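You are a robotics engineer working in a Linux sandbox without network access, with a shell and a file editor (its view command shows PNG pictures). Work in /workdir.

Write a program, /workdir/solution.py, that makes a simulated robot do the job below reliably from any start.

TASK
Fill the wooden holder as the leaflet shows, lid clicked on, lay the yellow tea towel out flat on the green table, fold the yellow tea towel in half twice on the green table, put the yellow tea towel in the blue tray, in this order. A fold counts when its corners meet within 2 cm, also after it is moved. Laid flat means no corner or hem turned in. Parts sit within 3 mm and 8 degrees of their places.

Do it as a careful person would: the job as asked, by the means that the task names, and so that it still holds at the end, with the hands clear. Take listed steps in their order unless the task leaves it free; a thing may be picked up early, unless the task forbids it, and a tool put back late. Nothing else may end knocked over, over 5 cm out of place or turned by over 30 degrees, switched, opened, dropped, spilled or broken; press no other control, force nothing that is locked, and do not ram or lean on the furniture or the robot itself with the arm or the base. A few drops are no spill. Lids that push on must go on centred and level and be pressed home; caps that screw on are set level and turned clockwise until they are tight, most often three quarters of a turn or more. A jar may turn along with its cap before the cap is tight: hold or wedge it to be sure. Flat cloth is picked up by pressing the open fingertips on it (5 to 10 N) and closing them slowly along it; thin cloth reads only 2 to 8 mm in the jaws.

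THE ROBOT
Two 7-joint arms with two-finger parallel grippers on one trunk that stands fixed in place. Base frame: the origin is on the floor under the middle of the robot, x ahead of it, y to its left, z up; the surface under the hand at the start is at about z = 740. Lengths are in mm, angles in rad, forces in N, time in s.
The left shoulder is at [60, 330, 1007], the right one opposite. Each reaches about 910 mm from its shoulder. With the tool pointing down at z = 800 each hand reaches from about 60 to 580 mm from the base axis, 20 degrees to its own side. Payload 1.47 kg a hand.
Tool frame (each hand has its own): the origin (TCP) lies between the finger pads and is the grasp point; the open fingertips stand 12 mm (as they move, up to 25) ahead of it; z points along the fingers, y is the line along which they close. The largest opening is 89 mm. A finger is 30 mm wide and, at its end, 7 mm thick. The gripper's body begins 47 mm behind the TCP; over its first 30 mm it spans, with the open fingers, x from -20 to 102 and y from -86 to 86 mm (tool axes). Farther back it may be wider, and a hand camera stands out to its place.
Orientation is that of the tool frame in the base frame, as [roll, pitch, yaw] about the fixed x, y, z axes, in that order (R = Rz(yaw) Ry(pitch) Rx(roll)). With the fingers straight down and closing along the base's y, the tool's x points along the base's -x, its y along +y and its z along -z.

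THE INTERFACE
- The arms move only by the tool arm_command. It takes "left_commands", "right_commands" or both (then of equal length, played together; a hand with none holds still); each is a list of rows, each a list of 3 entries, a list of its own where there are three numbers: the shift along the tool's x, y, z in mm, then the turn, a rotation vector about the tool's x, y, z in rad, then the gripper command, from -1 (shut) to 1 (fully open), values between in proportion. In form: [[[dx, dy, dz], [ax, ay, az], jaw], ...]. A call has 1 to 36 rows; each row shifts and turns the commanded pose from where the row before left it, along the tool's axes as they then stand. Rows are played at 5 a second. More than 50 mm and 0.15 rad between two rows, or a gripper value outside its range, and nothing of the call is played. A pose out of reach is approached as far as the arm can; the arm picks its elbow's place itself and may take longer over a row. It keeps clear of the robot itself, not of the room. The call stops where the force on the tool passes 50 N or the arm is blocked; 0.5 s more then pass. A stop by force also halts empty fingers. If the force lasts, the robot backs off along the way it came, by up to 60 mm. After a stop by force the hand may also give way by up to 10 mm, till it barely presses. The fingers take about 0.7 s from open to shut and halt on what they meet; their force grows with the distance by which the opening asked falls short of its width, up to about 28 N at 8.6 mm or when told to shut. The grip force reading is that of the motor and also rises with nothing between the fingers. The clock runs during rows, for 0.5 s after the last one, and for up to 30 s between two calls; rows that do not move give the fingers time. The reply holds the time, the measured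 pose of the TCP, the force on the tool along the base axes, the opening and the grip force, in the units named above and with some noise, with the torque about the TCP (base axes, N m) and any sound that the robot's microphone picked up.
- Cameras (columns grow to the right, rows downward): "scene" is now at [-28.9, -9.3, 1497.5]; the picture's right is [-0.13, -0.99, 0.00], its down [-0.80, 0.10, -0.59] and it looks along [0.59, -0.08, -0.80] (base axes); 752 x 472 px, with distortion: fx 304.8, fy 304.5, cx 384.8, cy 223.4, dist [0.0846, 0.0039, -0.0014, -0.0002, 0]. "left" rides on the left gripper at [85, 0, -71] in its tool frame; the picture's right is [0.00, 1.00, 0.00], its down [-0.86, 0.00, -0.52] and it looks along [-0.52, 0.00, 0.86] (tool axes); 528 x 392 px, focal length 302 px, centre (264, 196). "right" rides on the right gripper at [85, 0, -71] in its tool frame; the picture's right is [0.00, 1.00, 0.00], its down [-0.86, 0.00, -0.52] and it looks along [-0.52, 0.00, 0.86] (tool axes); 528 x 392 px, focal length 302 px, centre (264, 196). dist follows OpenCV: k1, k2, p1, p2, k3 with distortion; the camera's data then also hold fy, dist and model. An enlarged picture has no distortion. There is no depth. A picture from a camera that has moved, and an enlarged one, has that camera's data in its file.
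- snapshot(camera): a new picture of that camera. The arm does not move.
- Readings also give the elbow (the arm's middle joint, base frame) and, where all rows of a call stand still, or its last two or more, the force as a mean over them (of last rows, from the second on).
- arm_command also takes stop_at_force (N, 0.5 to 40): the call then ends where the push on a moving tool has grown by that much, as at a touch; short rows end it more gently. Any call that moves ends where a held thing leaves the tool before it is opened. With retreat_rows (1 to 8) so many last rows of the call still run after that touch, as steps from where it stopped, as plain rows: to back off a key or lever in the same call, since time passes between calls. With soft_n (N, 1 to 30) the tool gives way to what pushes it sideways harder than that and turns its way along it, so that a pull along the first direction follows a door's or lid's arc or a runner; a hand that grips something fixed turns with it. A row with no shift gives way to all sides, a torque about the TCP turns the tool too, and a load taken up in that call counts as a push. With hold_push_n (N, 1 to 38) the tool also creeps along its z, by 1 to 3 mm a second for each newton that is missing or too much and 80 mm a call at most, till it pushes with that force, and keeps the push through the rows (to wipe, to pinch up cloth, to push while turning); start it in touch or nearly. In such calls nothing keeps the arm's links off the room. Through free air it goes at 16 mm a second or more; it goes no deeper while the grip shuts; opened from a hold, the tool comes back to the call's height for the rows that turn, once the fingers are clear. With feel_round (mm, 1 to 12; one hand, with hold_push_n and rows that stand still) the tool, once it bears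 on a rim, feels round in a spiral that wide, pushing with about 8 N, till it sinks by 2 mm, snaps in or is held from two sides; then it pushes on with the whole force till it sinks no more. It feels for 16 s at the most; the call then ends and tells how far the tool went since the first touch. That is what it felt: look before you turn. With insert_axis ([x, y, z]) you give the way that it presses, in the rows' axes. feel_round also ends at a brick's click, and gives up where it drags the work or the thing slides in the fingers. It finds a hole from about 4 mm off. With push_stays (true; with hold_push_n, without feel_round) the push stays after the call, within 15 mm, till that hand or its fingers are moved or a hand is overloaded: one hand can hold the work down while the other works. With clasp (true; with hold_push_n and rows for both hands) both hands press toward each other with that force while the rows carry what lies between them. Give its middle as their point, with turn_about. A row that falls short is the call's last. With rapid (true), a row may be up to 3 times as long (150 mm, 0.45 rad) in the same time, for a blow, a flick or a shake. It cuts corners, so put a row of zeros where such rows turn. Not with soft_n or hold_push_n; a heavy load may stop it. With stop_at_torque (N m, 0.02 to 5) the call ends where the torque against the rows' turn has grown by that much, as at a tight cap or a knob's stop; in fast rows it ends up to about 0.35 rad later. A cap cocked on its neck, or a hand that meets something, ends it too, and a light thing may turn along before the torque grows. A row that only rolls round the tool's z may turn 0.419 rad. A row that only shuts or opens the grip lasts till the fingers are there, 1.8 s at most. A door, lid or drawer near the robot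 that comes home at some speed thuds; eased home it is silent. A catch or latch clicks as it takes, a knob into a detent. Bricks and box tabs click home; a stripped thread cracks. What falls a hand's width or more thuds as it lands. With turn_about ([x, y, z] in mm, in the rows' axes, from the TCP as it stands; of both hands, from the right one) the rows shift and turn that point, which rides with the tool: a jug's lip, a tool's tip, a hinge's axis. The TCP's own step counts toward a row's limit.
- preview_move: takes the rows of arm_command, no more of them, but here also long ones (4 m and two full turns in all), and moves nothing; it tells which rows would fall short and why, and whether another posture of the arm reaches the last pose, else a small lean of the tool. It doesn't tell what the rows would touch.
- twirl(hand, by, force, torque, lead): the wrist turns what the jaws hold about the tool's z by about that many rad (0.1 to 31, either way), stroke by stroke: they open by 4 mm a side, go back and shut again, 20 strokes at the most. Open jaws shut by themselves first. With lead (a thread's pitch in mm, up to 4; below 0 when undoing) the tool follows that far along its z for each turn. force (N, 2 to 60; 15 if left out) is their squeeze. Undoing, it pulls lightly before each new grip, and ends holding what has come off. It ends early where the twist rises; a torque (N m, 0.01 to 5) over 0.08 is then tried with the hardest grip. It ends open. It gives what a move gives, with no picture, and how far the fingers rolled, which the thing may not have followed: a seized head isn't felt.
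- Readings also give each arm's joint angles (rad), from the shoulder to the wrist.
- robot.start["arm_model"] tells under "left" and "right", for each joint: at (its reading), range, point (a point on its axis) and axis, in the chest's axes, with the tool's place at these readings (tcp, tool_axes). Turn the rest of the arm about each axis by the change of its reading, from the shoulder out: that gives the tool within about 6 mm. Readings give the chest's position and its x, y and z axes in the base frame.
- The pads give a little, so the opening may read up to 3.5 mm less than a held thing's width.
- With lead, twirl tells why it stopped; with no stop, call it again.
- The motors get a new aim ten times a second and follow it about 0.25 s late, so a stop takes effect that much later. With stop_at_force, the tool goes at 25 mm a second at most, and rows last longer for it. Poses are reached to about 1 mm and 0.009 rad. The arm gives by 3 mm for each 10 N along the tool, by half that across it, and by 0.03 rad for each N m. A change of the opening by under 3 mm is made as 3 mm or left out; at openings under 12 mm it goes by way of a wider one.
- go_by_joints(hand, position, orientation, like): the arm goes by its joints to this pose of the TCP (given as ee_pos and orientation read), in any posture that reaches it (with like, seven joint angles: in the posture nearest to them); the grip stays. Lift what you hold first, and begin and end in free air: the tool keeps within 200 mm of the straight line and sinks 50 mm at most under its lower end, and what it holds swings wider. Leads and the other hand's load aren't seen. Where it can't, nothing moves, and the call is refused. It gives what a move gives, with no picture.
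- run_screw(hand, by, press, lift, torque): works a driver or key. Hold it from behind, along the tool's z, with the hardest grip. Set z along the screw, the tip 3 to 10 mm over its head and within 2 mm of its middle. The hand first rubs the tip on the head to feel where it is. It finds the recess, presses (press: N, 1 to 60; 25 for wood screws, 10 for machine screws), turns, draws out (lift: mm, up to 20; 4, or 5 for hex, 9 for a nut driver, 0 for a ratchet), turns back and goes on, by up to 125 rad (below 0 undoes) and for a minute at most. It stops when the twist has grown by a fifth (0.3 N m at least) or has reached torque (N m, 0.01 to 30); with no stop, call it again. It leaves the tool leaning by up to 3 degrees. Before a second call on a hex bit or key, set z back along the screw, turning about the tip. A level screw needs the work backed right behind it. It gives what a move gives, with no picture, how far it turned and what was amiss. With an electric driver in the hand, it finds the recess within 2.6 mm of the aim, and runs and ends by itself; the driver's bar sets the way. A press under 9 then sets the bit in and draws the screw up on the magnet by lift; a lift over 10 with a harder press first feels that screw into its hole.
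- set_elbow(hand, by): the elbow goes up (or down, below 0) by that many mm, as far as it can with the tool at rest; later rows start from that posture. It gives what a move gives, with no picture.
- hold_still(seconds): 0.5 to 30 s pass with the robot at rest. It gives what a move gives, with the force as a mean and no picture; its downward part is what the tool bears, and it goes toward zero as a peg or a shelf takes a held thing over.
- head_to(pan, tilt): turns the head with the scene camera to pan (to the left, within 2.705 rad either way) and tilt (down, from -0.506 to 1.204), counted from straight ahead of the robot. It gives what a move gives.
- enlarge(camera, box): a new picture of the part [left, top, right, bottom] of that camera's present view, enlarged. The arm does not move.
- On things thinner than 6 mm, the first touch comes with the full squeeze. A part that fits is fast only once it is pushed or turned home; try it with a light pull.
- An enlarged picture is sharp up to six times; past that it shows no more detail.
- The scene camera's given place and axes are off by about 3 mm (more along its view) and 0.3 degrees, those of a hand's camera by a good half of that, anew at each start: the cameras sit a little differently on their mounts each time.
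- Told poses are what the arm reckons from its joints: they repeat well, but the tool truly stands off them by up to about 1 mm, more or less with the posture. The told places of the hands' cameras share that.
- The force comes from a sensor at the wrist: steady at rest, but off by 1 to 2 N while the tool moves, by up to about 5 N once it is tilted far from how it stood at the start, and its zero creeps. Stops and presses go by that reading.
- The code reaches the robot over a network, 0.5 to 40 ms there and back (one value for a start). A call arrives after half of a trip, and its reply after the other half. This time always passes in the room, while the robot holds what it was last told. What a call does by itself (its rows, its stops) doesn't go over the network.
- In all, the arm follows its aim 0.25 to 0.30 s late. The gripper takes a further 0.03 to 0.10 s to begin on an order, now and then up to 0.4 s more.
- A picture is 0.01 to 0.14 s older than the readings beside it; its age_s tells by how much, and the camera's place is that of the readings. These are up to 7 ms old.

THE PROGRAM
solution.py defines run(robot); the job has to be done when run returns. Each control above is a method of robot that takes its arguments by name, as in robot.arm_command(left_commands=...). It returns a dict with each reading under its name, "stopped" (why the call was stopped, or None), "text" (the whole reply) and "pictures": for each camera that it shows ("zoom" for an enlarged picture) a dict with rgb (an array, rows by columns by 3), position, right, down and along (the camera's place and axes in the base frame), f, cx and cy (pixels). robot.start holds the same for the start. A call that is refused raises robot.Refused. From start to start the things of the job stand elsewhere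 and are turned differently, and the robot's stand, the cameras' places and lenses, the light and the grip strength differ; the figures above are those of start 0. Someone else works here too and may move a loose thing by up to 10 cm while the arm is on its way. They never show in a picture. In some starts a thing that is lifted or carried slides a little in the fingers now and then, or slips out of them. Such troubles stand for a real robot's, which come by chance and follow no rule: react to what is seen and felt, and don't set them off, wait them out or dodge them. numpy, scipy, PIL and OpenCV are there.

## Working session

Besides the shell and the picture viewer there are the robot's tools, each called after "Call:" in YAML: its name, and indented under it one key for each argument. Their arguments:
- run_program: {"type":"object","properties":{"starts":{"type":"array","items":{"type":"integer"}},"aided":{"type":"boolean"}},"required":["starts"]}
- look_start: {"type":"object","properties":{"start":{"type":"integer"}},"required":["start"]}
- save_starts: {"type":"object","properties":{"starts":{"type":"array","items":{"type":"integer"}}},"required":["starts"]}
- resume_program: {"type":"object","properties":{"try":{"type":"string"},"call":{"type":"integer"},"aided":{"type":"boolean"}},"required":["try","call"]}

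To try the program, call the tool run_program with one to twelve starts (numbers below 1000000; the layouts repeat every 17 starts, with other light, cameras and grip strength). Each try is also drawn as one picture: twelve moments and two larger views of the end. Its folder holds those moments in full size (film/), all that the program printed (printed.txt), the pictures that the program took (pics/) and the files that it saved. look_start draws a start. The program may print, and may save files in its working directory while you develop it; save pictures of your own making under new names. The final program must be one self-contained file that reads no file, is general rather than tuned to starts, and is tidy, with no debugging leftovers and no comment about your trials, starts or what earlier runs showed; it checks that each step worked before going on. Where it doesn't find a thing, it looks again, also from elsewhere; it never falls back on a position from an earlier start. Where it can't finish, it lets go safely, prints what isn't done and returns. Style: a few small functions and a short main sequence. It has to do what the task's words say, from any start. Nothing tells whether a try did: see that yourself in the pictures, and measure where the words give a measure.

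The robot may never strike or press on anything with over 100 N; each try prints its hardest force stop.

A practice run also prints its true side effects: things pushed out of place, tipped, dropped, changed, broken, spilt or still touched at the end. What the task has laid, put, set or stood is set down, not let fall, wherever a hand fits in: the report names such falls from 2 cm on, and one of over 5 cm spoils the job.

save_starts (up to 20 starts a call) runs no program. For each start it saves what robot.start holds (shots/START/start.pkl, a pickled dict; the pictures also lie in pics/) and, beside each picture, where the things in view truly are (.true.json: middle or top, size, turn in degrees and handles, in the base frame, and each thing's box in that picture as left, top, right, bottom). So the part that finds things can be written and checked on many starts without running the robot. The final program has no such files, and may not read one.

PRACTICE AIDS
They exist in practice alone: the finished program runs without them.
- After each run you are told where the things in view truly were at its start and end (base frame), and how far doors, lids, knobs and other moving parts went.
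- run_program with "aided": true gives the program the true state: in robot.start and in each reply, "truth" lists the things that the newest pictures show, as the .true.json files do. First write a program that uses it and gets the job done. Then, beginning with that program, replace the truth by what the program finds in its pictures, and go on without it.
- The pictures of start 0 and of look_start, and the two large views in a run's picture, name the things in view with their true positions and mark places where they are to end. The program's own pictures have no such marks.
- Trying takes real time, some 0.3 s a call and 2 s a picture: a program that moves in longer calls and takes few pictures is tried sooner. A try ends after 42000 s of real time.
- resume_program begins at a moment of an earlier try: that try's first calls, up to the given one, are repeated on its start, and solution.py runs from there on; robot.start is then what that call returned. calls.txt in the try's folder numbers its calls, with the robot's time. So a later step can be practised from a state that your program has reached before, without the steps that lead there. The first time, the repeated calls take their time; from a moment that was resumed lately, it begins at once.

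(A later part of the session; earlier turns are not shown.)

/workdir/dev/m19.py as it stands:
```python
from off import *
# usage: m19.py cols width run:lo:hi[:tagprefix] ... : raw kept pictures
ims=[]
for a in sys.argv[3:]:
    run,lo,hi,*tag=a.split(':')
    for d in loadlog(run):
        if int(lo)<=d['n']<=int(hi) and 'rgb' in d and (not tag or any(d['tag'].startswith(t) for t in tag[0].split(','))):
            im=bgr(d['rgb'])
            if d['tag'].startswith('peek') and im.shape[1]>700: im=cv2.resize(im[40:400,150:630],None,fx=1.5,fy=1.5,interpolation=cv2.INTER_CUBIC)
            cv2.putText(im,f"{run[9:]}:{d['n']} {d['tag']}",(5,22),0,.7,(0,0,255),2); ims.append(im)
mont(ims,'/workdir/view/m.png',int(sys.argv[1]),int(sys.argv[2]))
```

View /workdir/view/m.png

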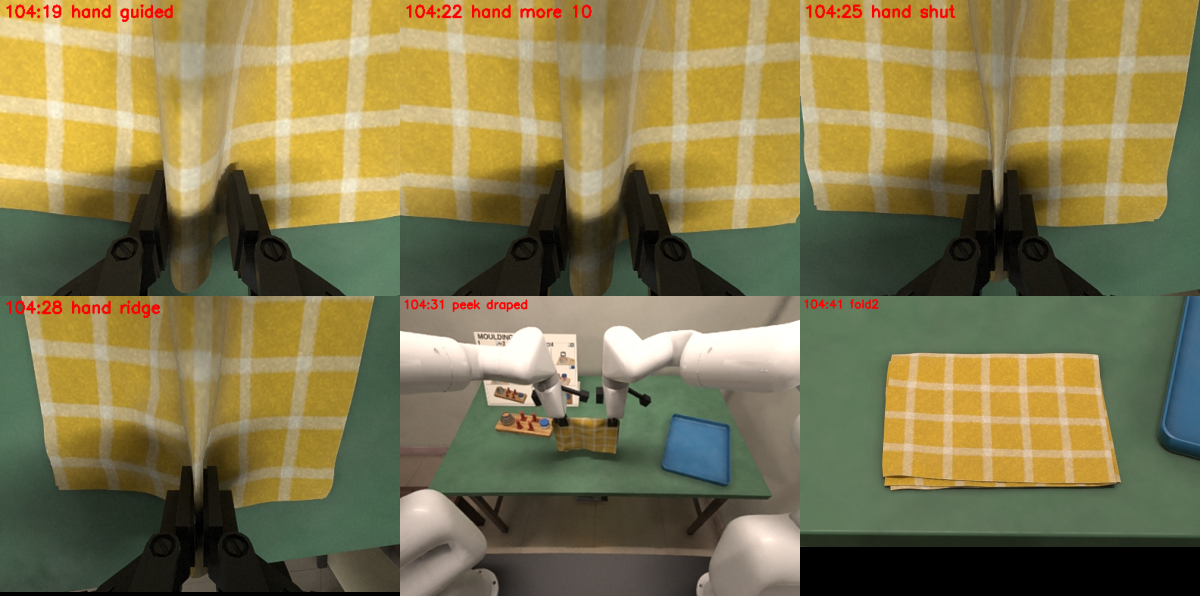

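```bash
cd /workdir; wc -l dev/*.py | tail -80; cat dev/towel.py
```

```text
    16 dev/e19.py
    34 dev/e2.py
     8 dev/e20.py
    46 dev/e21.py
    10 dev/e3.py
    14 dev/e4.py
    21 dev/e5.py
    15 dev/e6.py
    22 dev/e7.py
    40 dev/e8.py
    47 dev/e9.py
     4 dev/edit.py
    74 dev/explib.py
   103 dev/fit.py
   420 dev/holder.py
   347 dev/holder0.py
   412 dev/holder1.py
    34 dev/kin.py
    16 dev/lint.py
    29 dev/m1.py
    43 dev/m10.py
     9 dev/m11.py
    23 dev/m12.py
    31 dev/m13.py
     8 dev/m14.py
    10 dev/m15.py
    17 dev/m16.py
    19 dev/m17.py
    17 dev/m18.py
    11 dev/m19.py
    51 dev/m2.py
    19 dev/m20.py
    19 dev/m21.py
     6 dev/m22.py
    22 dev/m23.py
    14 dev/m24.py
    17 dev/m25.py
    29 dev/m26.py
    23 dev/m27.py
    20 dev/m28.py
    18 dev/m29.py
    20 dev/m3.py
    15 dev/m30.py
    20 dev/m31.py
    18 dev/m32.py
    18 dev/m33.py
    24 dev/m34.py
    11 dev/m35.py
    19 dev/m36.py
     8 dev/m37.py
    12 dev/m38.py
    10 dev/m39.py
    36 dev/m4.py
    18 dev/m40.py
    22 dev/m41.py
     7 dev/m42.py
    10 dev/m5.py
     9 dev/m6.py
     5 dev/m7.py
    15 dev/m8.py
    28 dev/m9.py
    28 dev/main.py
    38 dev/mock.py
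    16 dev/mont.py
    36 dev/off.py
   266 dev/parts.py
   260 dev/parts0.py
   573 dev/towel.py
   324 dev/towel0.py
   369 dev/towel1.py
   571 dev/towel10.py
   382 dev/towel2.py
   450 dev/towel3.py
   515 dev/towel4.py
   511 dev/towel5.py
   525 dev/towel6.py
   573 dev/towel7.py
   585 dev/towel8.py
   581 dev/towel9.py
 10345 total


# ---------------------------------------------------------------- handling the towel

RNG = np.random.default_rng()
TRY = dict()
TRAY = np.array([299.0, 229.0])
PRESS = 8  # the force with which fingertips bear on the cloth
HIGH = 470  # held at this height, the towel hangs free


def pinch_pose(hand, xy, turns, gap, least_pitch=0.0, later=0.0):
    """The effort and the hand's pose with the fingertips down at xy, at the easiest of these headings.

    The wrist must have room to turn on by `later`.
    """
    ahead, choices = bearing(hand, xy), []
    for turn, penalty in turns:
        twist = wrap(turn - ahead)
        way, most = heading(turn) * np.sign(np.cos(twist)), max(abs(twist), abs(twist + later))
        for pitch in np.arange(least_pitch, 0.66 * (most < 2.55), 0.05):
            place = at_height(xy + 12 * np.sin(pitch) * way, TABLE + 15 * np.sin(pitch))
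            p = tips_at(pose(xy, 0, ahead + twist, pitch * way), place, gap)
            if in_reach(hand, raised(p, 50)):
                choices.append((pitch * (4 if np.cos(twist) > 0 else 8) + penalty + 0.3 * most, p))
                break
    return min(choices, key=lambda choice: choice[0], default=(np.inf, None))


def along(line, leeway=0):
    """The hand's headings for a ridge along the line, or askew by so many steps, each with its penalty."""
    return [(line + flip + skew, abs(skew)) for flip in (0, np.pi) for skew in np.arange(-leeway, leeway + 1) * np.pi / 12]


@dataclass
class Spot:
    """A place for a pinch."""
    xy: np.ndarray
    outward: float  # heading of the ridge that the fingers make, toward the towel's edge
    gap: float
    quality: float = 1.0


def spot_inside(corner):
    """The pinch for a place of the outline. Heaped cloth seems to reach farther from the head than it does."""
    true = corner.quality > TRUE_CORNER
    inset = 31 if true else 36 + 20 * max(np.cos(corner.outward - angle_of(corner.xy)), 0)
    return Spot(corner.xy - inset * heading(corner.outward), corner.outward, 46 if true else 56, corner.quality)


def spot_on_hem(hem, end, distance):
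    """The pinch with the ridge along a hem, so far from its first (0) or last (1) point and facing that end."""
    k = len(hem.points) - 1 - distance if end else distance
    way = angle_of(np.diff(hem.points[max(k - 22, 0):k + 23][[0, -1]], axis=0)[0])
    return Spot(hem.points[k] + 30 * heading(way + np.pi / 2), way + np.pi * (not end), 40)


@dataclass
class Hold:
    """A way to take the towel."""
    worth: float
    spots: dict
    poses: dict = None  # for a hem: the hands' poses, to pinch it at once
    cornered: tuple = ()  # the hands that hold a true corner
    same_face: bool = False  # whether the hem is laid down with the same face up, and so not turned over


def passing_room(spots):
    """How far to its own side the nearer hand stays from the other arm; below zero where the arms cross."""
    near, far = sorted(spots, key=lambda hand: spots[hand].xy[0])
    return SIDE[near] * turned(spots[near].xy - SHOULDER[far], -bearing(far, spots[far].xy))[1]


def giving_way(hand, xy, other):
    """The lean of a hand that makes room for the other arm, which reaches past it."""
    crowding = np.clip(2 - SIDE[hand] * (xy[1] - other[1]) / 100, 0, 1) * np.clip((other[0] - xy[0]) / 100, 0, 1)
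    room = np.clip((np.linalg.norm(xy - SHOULDER[hand]) - 265) / 247, 0, 1)  # the wrist cannot come nearer to the shoulder
    return min(0.6 * crowding, np.arcsin(room)) * heading(bearing(hand, xy))


class Towel:
    """Spreads, folds and carries the towel."""

    def __init__(self, rig, table, holder):
        self.rig, self.table, self.front = rig, table, table[0][0]
        self.lane = placed(holder, prism(box(*HOLDER[:2]), 0, 0))[:, 1].min() - 70  # the left hand's way past the holder
        self.grid = Map(table[0] - 40, table[1] + 40, 4)
        self.free, self.tray, self.missed = np.ones(self.grid.shape, bool), None, []
        self.turned_over = False  # whether it was last laid with the held hem on top, which then opens as it hangs
        self.stage = 0  # how many are done of: laid flat, folded once, folded twice, put away
        self.rounds = 50  # how many more times it may be lifted to spread it
        self.creased = False  # whether its far side is a fold, which looks like a hem
        self.nudged = False  # whether the tray has been pushed aside, which is done once at most
        self.bite = dict.fromkeys(SIDE, 0)  # how much more of the cloth each hand has in its fingers than a pinch takes
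        self.twist = {}  # for each hand that holds cloth: its heading less that of the way out from the other hand

    def observe(self, tag="observe"):
        """The towel as the head sees it with the empty hands out of the way."""
        rig = self.rig
        rig.clear_hands()
        whole, cloth = rig.seek(self.spot_cloth, "towel")
        self.tray = self.spot_tray(whole) or self.tray or rig.seek(self.spot_tray, "tray")[1]
        self.update_map(whole, cloth)
        frame = cloth.frame()
        close = rig.close_view("scene", whole, at_height(frame.mean(0) + 1.15 * (frame - frame.mean(0)), TABLE))
        cloth = self.cloth_in(close, frame.min(0) - 40, frame.max(0) + 40)
        self.update_map(close, cloth)
        towel_note(tag, close, cloth)
        return cloth

    def spot_cloth(self, view):
        cloth = Cloth(view, self.table[0] - [0, 40], self.table[1] + [0, 40], 2.5)
        return cloth if cloth.area > 5000 else None

    def spot_tray(self, view):
        """The tray's middle and heading, if the view shows about all of it."""
        grid = self.grid
        blue = largest_patch(ndimage.binary_opening(grid.layer(view, colours(view)["blue"], TABLE + 22) > 0.5))
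        if blue.sum() * grid.cell ** 2 < 0.85 * TRAY.prod():
            return None
        frame = cv2.boxPoints(cv2.minAreaRect(np.float32(grid.xy[blue]))).astype(float)
        long_side = max(frame[1] - frame[0], frame[2] - frame[1], key=np.linalg.norm)
        return frame.mean(0), wrap(angle_of(long_side), np.pi)

    def update_map(self, view, cloth):
        """Notes where the table is free. What the towel hides stays as it was."""
        grid, (low, high) = self.grid, self.table
        bare = ndimage.distance_transform_edt(cloth.grid.value(cloth.mask, grid.xy) < 0.5) > 3
        bare &= grid.layer(view, np.ones(view.rgb.shape[:2]), TABLE) > 0.5
        self.free[bare] = grid.layer(view, colours(view)["green"], TABLE)[bare] > 0.5
        inside = np.minimum(grid.xy - low, high - grid.xy).min(-1)
        free = ~ndimage.binary_opening(~self.free, np.ones((4, 4))) | (inside < 10)
        self.clear = (ndimage.distance_transform_edt(free) - ndimage.distance_transform_edt(~free)) * grid.cell
        self.room = np.minimum(self.clear, inside)
        self.clear = np.maximum(self.clear, self.depth_in_tray(grid.xy) - 12)  # fingers have room in the tray too

    def depth_in_tray(self, points):
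        middle, turn = self.tray
        return (TRAY / 2 - abs(turned(points - middle, -turn))).min(-1)

    def cloth_in(self, view, low, high):
        return Cloth(view, np.maximum(low, [self.front - 10, -np.inf]), high)

    def leeway(self, middles, turn, length, width):
        """How far rectangles with these middles stay from things and from the table's edges."""
        points = np.stack(np.meshgrid(np.linspace(-0.5, 0.5, 25) * length, np.linspace(-0.5, 0.5, 13) * width), -1)
        return self.grid.value(self.room, np.reshape(middles, (-1, 1, 2)) + turned(points.reshape(-1, 2), turn)).min(1)

    def place_for(self, length, width, turns=np.radians(np.arange(-12, 13, 2)), aside=None):
        """Middle and heading of a free place near the table's front, with the length running away from the robot."""
        middles = Map((self.front + length / 2, -250), (self.front + length / 2 + 90, 250), 5).xy.reshape(-1, 2)
        choices = []
        for turn in turns:
            clear = self.leeway(middles, turn, length, width)
            score = np.minimum(clear, 15) + 0.15 * np.minimum(clear, 50) - 0.2 * middles[:, 0] - 30 * abs(turn)
            score -= 0.03 * abs(middles[:, 1] + 200 * turn) if aside is None else 0.06 * abs(middles[:, 1] - aside)
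            score -= 0.3 * np.maximum(np.linalg.norm(middles + turned([75, 112], turn) - SHOULDER["left"], axis=1) - 780, 0)
            choices.append((score.max(), middles[score.argmax()], turn, clear[score.argmax()]))
        note("place", *max(choices, key=lambda choice: choice[0])[1:])
        return max(choices, key=lambda choice: choice[0])[1:3]

    def is_cramped(self):
        """Whether the open towel would not fit beside the tray."""
        place, slant = self.place_for(*TOWEL)
        return self.depth_in_tray(along_sides(place + turned(box(*TOWEL), slant), 10)[0]).max() > -20

    def nudge_tray(self):
        """Pushes the tray's end that stands out a few centimetres aside."""
        rig, hand, (middle, turn) = self.rig, "right", self.tray
        lever = np.clip(350 * turn, -100, 100)
        start, end = middle + turned([[lever, -78], [lever, -134 - 0.15 * abs(lever)]], turn)
        p = tips_at(upright(hand, end, TABLE + 60, turn), at_height(start, TABLE + 14), 0)
        rig.move({hand: [raised(p, 120), raised(p, 30)]}, gap=0, rest=1)
        if not rig.move({hand: p}, step=8, stop_at_force=4):
            rig.move({hand: p + np.r_[end - start, 0, 0, 0, 0]}, step=6, stop_at_force=15)
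            self.nudged = True
        note("NUDGED", self.tray, rig.pose(hand) - p, rig.force(hand))

    # -- holding

    def holding(self, hand, xy, z, outward, lean=(0, 0)):
        """The pose at which the held place is there, with its outer side turned that way."""
        now, ahead = self.rig.pose(hand)[3], bearing(hand, xy)
        turn = now + wrap(outward + self.twist[hand] - now)
        p = upright(hand, xy, TABLE + z + 25, ahead + np.clip(turn - ahead, -2.6, 2.6), lean)
        return tips_at(p, at_height(xy, TABLE + z) - self.bite[hand] * frame(p)[:, 2], 0)

    def tips(self, hand):
        return placed(self.rig.pose(hand), [0, 0, self.bite[hand] - finger_reach(0)]) - [0, 0, TABLE]

    def holds(self, hand):
        return self.rig.width(hand) > 0.5

    def carry(self, goals, step=25, **options):
        """Moves hands that hold cloth, and checks that they still do."""
        stopped = self.rig.move(goals, step=step, **options)
        if not all(map(self.holds, self.twist)):
            note("LOST", [self.rig.width(hand) for hand in self.twist], self.rig.state["stopped"])
            raise Lost
        if stopped and "stop_at_force" not in options:
            note("stopped", str(self.rig.state["stopped"])[:200])

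    def edge(self):
        """How the two hands stand: the middle's x, y and height, the heading from right to left, the spacing."""
        left, right = self.tips("left"), self.tips("right")
        line = np.pi / 2 + wrap(angle_of(left - right) - np.pi / 2)
        return np.array([*(left + right) / 2, line, np.linalg.norm(left - right)])

    def sweep(self, edges, step=25, tilts=None, nod=0.0, **options):
        """Takes the two hands through a list of edges. The fingers tilt toward each other, and nod toward the robot."""
        stops, goals = [self.edge()], {hand: [] for hand in SIDE}
        for edge in np.array(edges, float):
            count = 1 + int(np.linalg.norm((edge - stops[-1]) * [1, 1, 1, 300, 0]) / 75)
            stops += list(np.linspace(stops[-1], edge, count + 1)[1:])
        for (k, (x, y, z, line, spacing)), (hand, side) in product(enumerate(stops[1:], 1), SIDE.items()):
            own, other = [x, y] + side * spacing / 2 * np.outer([1, -1], heading(line))
            if tilts:
                lean = tilts[hand] * unit(other - own) + nod * k / (len(stops) - 1) * heading(line + np.pi / 2)
            else:
                lean = giving_way(hand, own, other) + np.clip((245 - spacing) / 150, 0, 0.4) * unit(other - own)
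            goals[hand].append(self.holding(hand, own, z, line + (side - 1) * np.pi / 2, lean))
        self.carry(goals, step, **options)

    def touch(self, poses, gap):
        """Sets the fingertips on the cloth."""
        rig = self.rig
        for hand, p in poses.items():
            rig.move({hand: raised(p, 30)}, gap=gap, step=25, rest=1)
            if np.linalg.norm(rig.pose(hand)[:2] - p[:2]) > 10:
                note("NOT REACHED", hand, rig.pose(hand) - p, rig.state["text"][-200:])
                raise Lost
            rig.move({hand: raised(p, -8)}, step=5, stop_at_force=4)
        if any(rig.pose(hand)[2] > p[2] + 18 for hand, p in poses.items()):
            note("NOT DOWN", [rig.pose(hand)[2] - p[2] for hand, p in poses.items()])
            raise Lost

    def gather(self, outwards, gap, until=0, drift=(0, 0)):
        """Closes fingertips that touch the cloth along it, while the hands go `drift` far for each step of a finger.

        From the gap `until` on, the fingers shut clear of the table.
        """
        rig = self.rig
        steps = [(np.r_[np.multiply(drift, (now - gap) / 2), finger_reach(now) - finger_reach(gap), 0, 0, 0], now)
                 for now in [*np.linspace(gap, until, 10), until]]
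        rig.play({hand: [(rig.pose(hand) + shift, now) for shift, now in steps] for hand in outwards}, hold_push_n=PRESS)
        if until:
            rig.move({hand: raised(rig.pose(hand), 6) for hand in outwards})
            rig.move({hand: rig.pose(hand) for hand in outwards}, gap=0, rest=1)
< truncated lines 330-399 >
...][1] for hand in (near, far)}))
        return min(choices, key=lambda choice: choice[0])

    def hem_holds(self, hem, chance):
        """Ways to take a hem: best of all a whole short one, by true corners, the left one first."""
        length, luck = len(hem.points), chance * RNG.random()
        for same_face, span in product((True, False), (300, 260, 225, 200)):
            ends = {"left": int(same_face), "right": int(not same_face)}
            first = "right" if hem.cornered[ends["right"]] > hem.cornered[ends["left"]] else "left"
            second, span = OTHER[first], min(span, length - (24 if hem.cornered[ends[OTHER[first]]] else 8))
            spots = {first: spot_on_hem(hem, ends[first], 24), second: spot_on_hem(hem, ends[second], length - span)}
            effort, poses = self.hem_poses(spots)
            if span > 192 and poses:
                cornered = [hand for hand in SIDE if hem.cornered[ends[hand]] and (hand == first or length - span < 30)]
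                faces_away = same_face and hem.points[-1, 1] - hem.points[0, 1] > 0.75 * length  # as it was let go
                worth = [0, 3 + same_face if "left" in cornered else 1.5, 3.3 + 3 * same_face][len(cornered)]
                worth += 2.5 * (abs(length - TOWEL[1]) < 19) - (9 if self.creased else 3.5) * faces_away
                yield Hold(worth + span / 130 - 0.15 * effort + luck, spots, poses, cornered, same_face)

    def choose_hold(self, cloth, chance):
        holds = [*self.loose_holds(cloth, chance), *(hold for hem in cloth.hems() for hold in self.hem_holds(hem, 3 * chance))]
        hold = max(holds, key=lambda hold: hold.worth, default=None)
        if hold is None or hold.worth == -np.inf:
            raise Trouble("the towel is out of reach")
        hold_note(hold)
        return hold

    def pinch_hem(self, hold):
        for hand, p in hold.poses.items():
            self.rig.move({hand: [upright(hand, p, TABLE + 140, p[3], p[4:]), raised(p, 40)]}, gap=hold.spots[hand].gap)
        self.missed += [spot.xy for spot in hold.spots.values()]
        self.touch(hold.poses, hold.spots["left"].gap)
        self.gather({hand: spot.outward for hand, spot in hold.spots.items()}, hold.spots["left"].gap)

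    def pinch_spots(self, spots):
        """Pinches up places of the towel, the nearer one first."""
        for hand in sorted(spots, key=lambda hand: spots[hand].xy[0]):
            spot = spots[hand]
            p, outward = self.plan(hand, spot)[1], spot.outward
            self.rig.move({hand: upright(hand, p, TABLE + 140, p[3])}, gap=spot.gap)
            self.missed.append(spot.xy)
            self.touch({hand: p}, spot.gap)
            self.gather({hand: outward}, spot.gap)
            self.missed.pop()
            if spot.quality < TRUE_CORNER:
                self.twist[hand], outward = -1.3 * SIDE[hand], SIDE[hand] * np.pi / 2
            if len(self.twist) < len(spots):
                lean = giving_way(hand, spot.xy, spots[OTHER[hand]].xy) - [0, 0.2 * SIDE[hand]]
                self.carry({hand: self.holding(hand, spot.xy, 22, outward, lean)})

    def hang(self, stretch):
        """Lifts the towel, and pulls it taut between the hands if need be; tells how far it hangs down."""
        x, y, _, line, spacing = self.edge()
        spacing, high = max(spacing - 8, 180 * stretch), [self.front + 130, min(self.lane - 140, -40), HIGH, np.pi / 2]
        self.sweep([[x, y, 200, line, spacing], [*high, spacing]], 30, rest=3)
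        if stretch:
            self.sweep([[*high, 540]], 5, stop_at_force=2.5)
            self.sweep([[*high, self.edge()[4] - 6]])
        view, drops = self.rig.view("scene"), np.arange(100, HIGH, 5)
        points = np.stack(np.broadcast_arrays(high[0], high[1] + np.arange(-150, 151, 10), TABLE + HIGH - drops[:, None]), -1)
        seen = (sample(colours(view)["yellow"], view.pixels(points)) > 0.5).sum(1) > 1
        towel_peek(self.rig, "stretched", self.edge()[4], drops[seen].max(initial=100), view=view)
        return drops[seen].max(initial=100)

    def lay_forward(self, middle, turn, length, tilts=None, nod=0.0):
        """Draws what hangs from the hands over the table's front edge, so that it comes to lie behind them."""
        line, spacing, ahead = turn + np.pi / 2, self.edge()[4], heading(turn)
        start, end = middle - (middle[0] - self.front + 70) / ahead[0] * ahead, middle + (length / 2 - 28) * ahead
        tips = end + turned(box(110, spacing + 50), turn)
        low = 16 + self.bite["left"] / 2 if self.grid.value(self.room, tips).min() > 0 else 42
        self.sweep([[*start, min(length + 30, HIGH), line, spacing], [*start, length / 2, line, spacing]], 30, tilts, rest=2)
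        self.sweep([[*(end - 60 * ahead), low + 30, line, spacing], [*end, low, line, spacing]], 20, tilts, nod)

    def lay_flat(self):
        """Lays the hanging towel down from its free hem on, till the held hem hangs over the table's front edge.

        When it is slid forward from there, the edge straightens what the pinches have creased.
        """
        middle, turn = self.place_for(*TOWEL)
        line, spacing, ahead = turn + np.pi / 2, self.edge()[4], heading(turn)
        brink = middle - (middle[0] - self.front) / ahead[0] * ahead
        end = (-70, -15) if self.front > 310 else (-55, 25)  # the trunk leaves less room before a near table
        way = [[*(brink + far * ahead), z, line, spacing] for far, z in [(370, HIGH), (370, 415), (290, 375), (-50, 26), end]]
        self.sweep(way[:1], rest=4)
        self.sweep(way[1:], 15)
        self.release()

    def slide(self, cloth):
        """Slides the open towel to its place, under the shut fingertips of both hands."""
        rig, (old, turn), (new, goal) = self.rig, cloth.lie(), self.place_for(*TOWEL)
        ahead, poses, shifts = np.clip((new - old)[0], -75, 75), {}, {}
        for hand, side in SIDE.items():
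            start, end = old + turned([ahead, 112 * side], turn), new + turned([ahead, 112 * side], goal)
            p = upright(hand, max(start, end, key=lambda xy: np.linalg.norm(xy - SHOULDER[hand])), TABLE + 60)
            poses[hand] = tips_at(p, at_height(start, TABLE + 15 * np.linalg.norm(p[4:])), 0)
            shifts[hand] = np.r_[end - start, 0, goal - turn, 0, 0]
        rig.move({hand: [raised(p, 130), raised(p, 40)] for hand, p in poses.items()}, gap=0)
        self.touch(poses, 0)
        rig.move({hand: rig.pose(hand) for hand in SIDE}, rest=2, hold_push_n=PRESS)
        rig.move({hand: rig.pose(hand) + shifts[hand] for hand in SIDE}, step=10, hold_push_n=PRESS)
        note("SLID", new - old, goal - turn, [rig.pose(hand) - poses[hand] for hand in SIDE], [rig.force(hand) for hand in SIDE], [p[4] for p in poses.values()])
        rig.move({hand: raised(rig.pose(hand), 60) for hand in SIDE}, step=20)

    def settle(self):
        """Looks at the towel, and slides it to its place if it lies open but over the edge or against something."""
        cloth = self.observe()
        for _ in range(3):
            if not cloth.is_open(self.front):
                break
            now, best = (self.leeway(*place, *TOWEL)[0] for place in (cloth.lie(), self.place_for(*TOWEL)))
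            note("leeway", now, best)
            if now > min(4, best - 5):
                break
            self.slide(cloth)
            cloth = self.observe()
        return cloth

    def open_out(self, hold, ready):
        """Lifts the towel and lays it out, handy for the next hold; if it is ready for that, flat in its place."""
        self.pinch_hem(hold) if hold.poses else self.pinch_spots(hold.spots)
        self.missed, self.creased = [], False
        if len(self.twist) == 1:
            hand, = self.twist
            self.carry({hand: self.holding(hand, self.tips(hand)[:2], 200, SIDE[hand] * np.pi / 2)})
            return self.put_down()
        drop = self.hang(stretch=not hold.poses)
        if ready and drop > 350 and len(hold.cornered) == 2 and not hold.same_face:
            note("released")
            return self.lay_flat()
        if hold.poses and hold.cornered and drop > 350:
            length, lane, turn = TOWEL[0], 85, -0.12
        elif hold.poses and "left" in hold.cornered:
            length, lane, turn = TOWEL[1], 5, -0.25
        else:
            length, lane, turn = min(drop + 70, TOWEL[0]), 140, 0
        left = np.array([self.front + 300, min(lane, self.lane)])
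        self.lay_forward(left + turned([length / 2 - 262, -self.edge()[4] / 2], turn), turn, length)
        self.release()
        self.turned_over = bool(hold.poses) and not hold.same_face

    def spread(self):
        """Works from any place to a corner and along the hems to a short one, and by that lays the towel out flat."""
        self.stage = 0
        for attempt in range(self.rounds):
            try:
                cloth = self.settle()
                if cloth.is_folded(0) and cloth.tips()[:, 0].min() > self.front - 6:
                    self.stage, self.rounds = 1, self.rounds - attempt
                    return cloth
                if attempt and not self.nudged and self.is_cramped():
                    self.nudge_tray()
                    cloth = self.settle()
                if TAP.t > TRY.get("limit", 1e9): break
                ready, self.turned_over = self.turned_over and cloth.area > 0.88 * np.prod(TOWEL), False
                self.open_out(self.choose_hold(cloth, min(0.04 * attempt, 0.6)), ready)
            except Lost:
                self.put_down()
        raise Trouble("the towel does not lie flat")

    # -- folding

    def aim(self, hand, side, p):
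        """Finds the middle of a side again with the hand's camera, and corrects the pose p for it."""
        if p is None:
            note("NOT IN REACH")
            raise Lost
        above = upright(hand, p, TABLE + 280, p[3])
        self.rig.move({hand: above - np.r_[200 * above[4:], 0, 0, 0, 0]}, gap=FULL_GAP, rest=1)
        view = self.rig.view(hand)
        xy = self.cloth_in(view, side.xy - 290, side.xy + 290).middle_of(side)
        note("side", hand, side.xy, None if xy is None else xy - side.xy, side.outward, *towel_state())
        keep("side", view, xy=side.xy, outward=side.outward, truth=TAP.truth.get("yellow tea towel"))
        if xy is None:
            note("NOT THERE")
            raise Lost
        return p + np.r_[xy - side.xy, 0, 0, 0, 0]

    def hover(self, hand, side, inset, gap, turns, pitch=0.0):
        """Brings the open fingers over a place so far in from and along a side's middle; gives the pose for the pinch."""
        xy = side.xy + turned([-inset[0], inset[1]], side.outward)
        p = self.aim(hand, side, pinch_pose(hand, xy, turns, gap, pitch)[1])
        self.rig.move({hand: raised(p, 40)}, gap=gap, step=30)
        return p

    def halve(self, cloth):
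        """The first fold. It is laid a little askew, so that the arms can pass each other for the second.

        The crease runs a trace off square, since the second fold draws the upper layer's left corner in.
        """
        sides = {"left": cloth.sides()[3], "right": cloth.sides()[1]}
        self.touch({hand: self.hover(hand, side, (26, 1.5), 36, along(side.outward)) for hand, side in sides.items()}, 36)
        self.gather({hand: side.outward for hand, side in sides.items()}, 36)
        x, y, _, line, spacing = self.edge()
        self.sweep([[x, y, TOWEL[0] / 2 + 30, line, spacing]], 15, rest=2)
        towel_peek(self.rig, "draped", spacing)
        self.lay_forward(*self.place_for(TOWEL[0] / 2, TOWEL[1], [-0.2]), TOWEL[0] / 2)
        self.release(30)

    def quarter(self, cloth):
        """The second fold, across the first. Its crease is pinched up first, which raises both layers for the hems' pinch."""
        (hems, _, crease, _), gap, tilts = cloth.sides(), 78, {"left": 0.25, "right": 0.0}
        poses = {"left": self.hover("left", hems, (35, 0), gap, along(hems.outward), tilts["left"]),
                 "right": self.hover("right", crease, (26, 0), gap, along(crease.outward))}
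        for hand, side in [("right", crease), ("left", hems)]:
            self.touch({hand: poses[hand]}, gap)
            self.gather({hand: side.outward}, gap, 14)
            hand_close(self.rig, "left", "cone " + hand, poses["left"])
        x, y, _, line, spacing = self.edge()
        self.sweep([[x, y, 34, line, spacing]], 8, tilts)
        ridge_note(self, "left", "left")
        self.sweep([[x, y, 175, line, spacing]], 15, tilts)
        self.sweep([[x - 50, y, 190, np.pi / 2, spacing]], 20, tilts, rest=2)
        towel_peek(self.rig, "draped", spacing)
        place = self.place_for(TOWEL[1] / 2 + 40, TOWEL[0] / 2, [0], self.tray[0][1] + 310)
        self.lay_forward(*place, TOWEL[1] / 2, tilts, 0.4)
        towel_peek(self.rig, "folded", spacing, self.rig.width("left"), self.rig.width("right"))
        self.release(30)

    # -- putting it away

    def put_away(self, cloth):
        """Gathers all layers at the corner where both folds meet, and draws the towel low over the rim into the tray."""
        hand, gap, end, (tray, turn) = "right", 74, cloth.sides()[1], self.tray
        slant = end.outward + np.pi / 4
        p = self.hover(hand, end, (38, 41), gap, along(slant + np.pi / 2))
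        self.touch({hand: p}, gap)
        self.gather({hand: end.outward + np.pi / 2}, gap, 14, heading(slant))
        towel_close(self.rig, "gathered", self.tips(hand)[:2] + [0, 50])
        way = [(-20, 215, 32, -0.2), (-30, 160, 50, -0.4), (-45, 70, 50, -0.5), (-35, 0, 45, -0.4), (30, -58, 18, 0)]
        way = [self.holding(hand, tray + turned(xy, turn), z, turn + swing) for *xy, z, swing in way]
        self.carry({hand: way[:3]}, 12)
        towel_close(self.rig, "carried", tray + [0, 50])
        self.carry({hand: way[3:]}, 12)
        self.release(60)

    def is_put_away(self, cloth):
        """Whether the towel is in the tray and has kept its folded size. Its top seems farther from the head than it is."""
        note("in tray?", self.depth_in_tray(cloth.outline()).min(), cloth.area)
        return self.depth_in_tray(cloth.outline()).min() > -25 and 24000 < cloth.area < 44000

    def tidy(self):
        """Spreads the towel, folds it twice and puts it away, going on each time from what is seen of it."""
        cloth = self.spread()
        for _ in range(24):
            note("STAGE", self.stage)
            try:
                (self.halve, self.quarter, self.put_away)[self.stage - 1](cloth)
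                self.stage += 1
            except Lost:
                self.put_down()
            cloth, self.creased = self.observe(("observe", "fold1", "fold2", "tray")[self.stage - 1]), True
            if self.stage == 4 and self.is_put_away(cloth):
                return
            if self.stage == 4 or not cloth.is_folded(self.stage - 1):
                cloth = self.spread()
        raise Trouble("the towel does not take its folds")
```

```bash
cd /workdir; cat dev/e21.py; cat dev/main.py; cat dev/full.sh dev/build.sh dev/last.sh
```

```text
def layers(t, tag, hand='right', pic=True):
    rig = t.rig; v = rig.view('scene'); C = np.array(TAP.truth['yellow tea towel']['own_corners'], float)
    M = t.tips(hand)[:2]; u = heading(t.axis)
    note(tag, 'across', ((C[:, :2] - M) @ turned(u, np.pi / 2)).round(), 'along', ((C[:, :2] - M) @ u).round(), 'z', C[:, 2] - TABLE, 'w', rig.width('left'), rig.width('right'))
    if pic: keep('hand ' + tag, rig.view('left'))
    return C[:, :2]
def run(robot):
    robot = Tap(robot); rig = Rig(robot)
    TRY.update(V); note('VARIANT', V)
    rig.parked = set(SIDE); rig.scene_error = np.array(V.get("err", [2.99, 2.47, -4.56]))
    table = find_table(rig.view('scene'))
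    th = robot.truth['wooden holder']
    t = Towel(rig, table, pose(th['centre'][:2], TABLE, np.radians(th['yaw'])))
    try:
        cloth = t.observe('fold1')
        hems, _, crease, _ = cloth.sides(); gap = V['gap']; t.axis = crease.outward; u = heading(t.axis); tilts = {"left": V['tilt'], "right": 0.0}
        p = t.hover('right', crease, (26, 0), gap, along(crease.outward))
        t.touch({'right': p}, gap); t.gather({'right': crease.outward}, gap, V['until'])
        M = t.tips('right')[:2]; layers(t, 'pinched', pic=False)
        t.carry({'right': [t.holding('right', M + d * u, z, t.axis) for d, z in V['way']]}, 10, rest=1)
        C = layers(t, 'dragged', pic=False)
        xy = t.tips('right')[:2] - V['spacing'] * u + V['off'] * turned(u, np.pi / 2)
        p = pinch_pose('left', xy, along(hems.outward), V['open'], V['pitch'])[1]
        rig.move({'left': [upright('left', p, TABLE + 140, p[3], p[4:]), raised(p, 60), raised(p, V['h'])]}, gap=V['open'], step=25, rest=1)
        p = raised(p, V['h']); tip = placed(p, [0, 0, -finger_reach(V['open'])])
        rig.play({'left': [(tips_at(p, tip, g), g) for g in V['guide']]}); layers(t, 'guided', 'left')
        for d in V['more']:
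            rig.move({h: rig.pose(h) + np.r_[d * u, 0, 0, 0, 0] for h in SIDE}, step=10, rest=1); layers(t, f'more {d}', 'left')
        p = rig.pose('left'); tip = placed(p, [0, 0, -finger_reach(V['guide'][-1])]) + [0, 0, V['rise']]
        rig.play({'left': [(tips_at(p, tip, g), g) for g in V['gaps']]})
        t.bite['left'] = V['bite']
        layers(t, 'shut', 'left')
        t.twist['left'] = rig.pose('left')[3] - hems.outward
        x, y, _, line, spacing = t.edge()
        spacing = np.linalg.norm(t.tips('left') - t.tips('right')); t.sweep([[x, y, 50, line, spacing]], 8, tilts); layers(t, 'ridge', 'left')
        t.sweep([[x, y, 175, line, spacing]], 15, tilts)
        t.sweep([[x - 50, y, 190, np.pi / 2, spacing]], 20, tilts, rest=2)
        towel_peek(rig, "draped", spacing)
        if V['lay']:
            place = t.place_for(TOWEL[1] / 2 + 40, TOWEL[0] / 2, [0], t.tray[0][1] + 310)
            t.lay_forward(*place, TOWEL[1] / 2, tilts, V['nod'])
            t.release(30); t.observe('fold2')
    except (Trouble, Lost) as e:
        note('TROUBLE', repr(e))
    note('real', time.time()-robot.t0)
V = dict(gap=78, until=14, way=[(0, 50), (25, 50)], spacing=160, off=0, open=74, pitch=0.3, tilt=0.18, h=10, guide=[60, 46, 32, 32], more=[25, 25], rise=0, gaps=[22, 0, 0], bite=15, nod=0.6, lay=0)


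# ---------------------------------------------------------------- the job

STEPS = ["fill the holder", "lay the towel out flat", "fold it once", "fold it again", "put it in the tray"]


def run(robot):
    robot = Tap(robot)
    rig, towel = Rig(robot), None
    try:
        rig.clear_hands()
        filling = Filling(rig, rig.seek(find_table, "green table")[1])
        filling.fill()
        note("PART1 DONE real", time.time() - robot.t0, "scene error", rig.scene_error, "holder", filling.holder)
        rig.clear_hands()
        towel = Towel(rig, rig.seek(find_table, "green table")[1], filling.holder)
        TRY["limit"] = robot.t + LIMIT
        towel.tidy()
        filling.check()
        print("The holder is filled, and the towel lies folded in the tray.")
    except (Trouble, robot.Refused) as trouble:
        note("TROUBLE", trouble)
        print(f"Stopped, as {trouble}. Not done:", ", ".join(STEPS[towel.stage + 1 if towel else 0:] or STEPS[:1]))
        if towel:
            towel.put_down()
    rig.clear_hands()
    note("real", time.time() - robot.t0)
cd /workdir/dev; cat base.py fit.py parts.py holder.py cloth.py towel.py dbg.py main.py > ../solution.py; echo "LIMIT = $1" >> ../solution.py; python3 -m py_compile ../solution.py
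cd /workdir/dev; cat base.py fit.py parts.py holder.py cloth.py towel.py dbg.py $1 > ../solution.py; python3 -m py_compile ../solution.py
cd /workdir; date; d=$(ls -d runs/*_start* | tail -1); tail -n +5 $d/notes.txt | cut -c1-170; python3 dev/m19.py ${1:-3} 400 $(basename $d):0:1000:hand,peek,fold2
```

```bash
cd /workdir; sed -n 268,350p dev/towel.py
```

```text
        if any(self.tips(hand)[2] > 60 or self.tips(hand)[0] < self.front for hand in self.twist):
            for hand in SIDE.keys() - self.twist.keys():
                self.rig.park(hand)
            y, ways = self.place_for(*TOWEL)[0][1], {}
            for hand in self.twist:
                own = y + 110 * SIDE[hand] * (len(self.twist) - 1)
                stops = [(self.tips(hand)[:2], 480), ((self.front + 300, own), 480), ((self.front + 150, own), 30)]
                ways[hand] = [self.holding(hand, xy, z, SIDE[hand] * np.pi / 2) for xy, z in stops]
            self.rig.move(ways, step=25)
        self.release()

    # -- spreading

    def hindrance(self, spot, p):
        """What speaks against a pinch: things or the table's edge by the fingers, and misses at that place."""
        fingers = spot.xy + np.outer([-1, 0, 1], (spot.gap / 2 + 4) * heading(p[3] + np.pi / 2))
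        cramped = self.grid.value(self.clear, fingers).min() < 13 or fingers[:, 0].min() < self.front + 6
        return 60 * cramped + 15 * sum(np.linalg.norm(spot.xy - xy) < 30 for xy in self.missed)

    def plan(self, hand, spot):
        """The effort and the pose of a pinch from which the hand can turn the ridge to its own side."""
        true = spot.quality > TRUE_CORNER
        effort, p = pinch_pose(hand, spot.xy, along(spot.outward, 1 if true else 3), spot.gap,
                               later=true * wrap(SIDE[hand] * np.pi / 2 - spot.outward))
        return (effort, p) if p is None else (effort + self.hindrance(spot, p), p)

    def loose_holds(self, cloth, chance):
        """Ways to take any places of the outline: far apart, and best of all a true corner for the left hand."""
        depth = ndimage.distance_transform_edt(cloth.mask) * cloth.grid.cell
        spots = [spot for spot in map(spot_inside, cloth.places()) if cloth.grid.value(depth, spot.xy[None])[0] > 12]
        worth = {(hand, k): 0.7 * np.tanh(3 * spot.quality) - 0.15 * self.plan(hand, spot)[0] + chance * RNG.random()
                 for hand in SIDE for k, spot in enumerate(spots)}
        for (hand, k), value in worth.items():
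            yield Hold(value - 2.5, {hand: spots[k]})
        for (i, a), (j, b) in permutations(enumerate(spots), 2):
            pair, apart = {"left": a, "right": b}, np.linalg.norm(a.xy - b.xy)
            if apart > 185 and passing_room(pair) > 40:
                value = 1.5 * (a.quality > TRUE_CORNER) + 0.003 * min(apart, 330) + 0.004 * min(passing_room(pair), 160)
                yield Hold(value + worth["left", i] + worth["right", j] - 1.4, pair)

    def hem_poses(self, spots):
        """The effort and the poses for two pinches on a hem, with the hands' cameras on the same side."""
        (near, far), room = sorted(spots, key=lambda hand: spots[hand].xy[0]), passing_room(spots)
        pitch = 0.4 * (spots[far].xy[0] - spots[near].xy[0] > 130 and room < 230)
        later, choices = wrap(np.pi / 2 - angle_of(spots["left"].xy - spots["right"].xy)), [(np.inf, None)]
        for flip in (0, np.pi) if room > 110 else ():
            plans = {hand: pinch_pose(hand, spot.xy, [(spot.outward + flip + np.pi * (hand == "left"), flip / 8)],
                                      spot.gap, pitch * (hand == near), later) for hand, spot in spots.items()}
            if all(p is not None for _, p in plans.values()):
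                effort = sum(effort + self.hindrance(spots[hand], p) for hand, (effort, p) in plans.items())
                choices.append((effort, {hand: plans[hand][1] for hand in (near, far)}))
        return min(choices, key=lambda choice: choice[0])

    def hem_holds(self, hem, chance):
        """Ways to take a hem: best of all a whole short one, by true corners, the left one first."""
        length, luck = len(hem.points), chance * RNG.random()
        for same_face, span in product((True, False), (300, 260, 225, 200)):
            ends = {"left": int(same_face), "right": int(not same_face)}
            first = "right" if hem.cornered[ends["right"]] > hem.cornered[ends["left"]] else "left"
            second, span = OTHER[first], min(span, length - (24 if hem.cornered[ends[OTHER[first]]] else 8))
            spots = {first: spot_on_hem(hem, ends[first], 24), second: spot_on_hem(hem, ends[second], length - span)}
            effort, poses = self.hem_poses(spots)
            if span > 192 and poses:
                cornered = [hand for hand in SIDE if hem.cornered[ends[hand]] and (hand == first or length - span < 30)]
                faces_away = same_face and hem.points[-1, 1] - hem.points[0, 1] > 0.75 * length  # as it was let go
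                worth = [0, 3 + same_face if "left" in cornered else 1.5, 3.3 + 3 * same_face][len(cornered)]
                worth += 2.5 * (abs(length - TOWEL[1]) < 19) - (9 if self.creased else 3.5) * faces_away
                yield Hold(worth + span / 130 - 0.15 * effort + luck, spots, poses, cornered, same_face)

    def choose_hold(self, cloth, chance):
        holds = [*self.loose_holds(cloth, chance), *(hold for hem in cloth.hems() for hold in self.hem_holds(hem, 3 * chance))]
        hold = max(holds, key=lambda hold: hold.worth, default=None)
        if hold is None or hold.worth == -np.inf:
            raise Trouble("the towel is out of reach")
        hold_note(hold)
        return hold

    def pinch_hem(self, hold):
        for hand, p in hold.poses.items():
            self.rig.move({hand: [upright(hand, p, TABLE + 140, p[3], p[4:]), raised(p, 40)]}, gap=hold.spots[hand].gap)
        self.missed += [spot.xy for spot in hold.spots.values()]
        self.touch(hold.poses, hold.spots["left"].gap)
        self.gather({hand: spot.outward for hand, spot in hold.spots.items()}, hold.spots["left"].gap)
```

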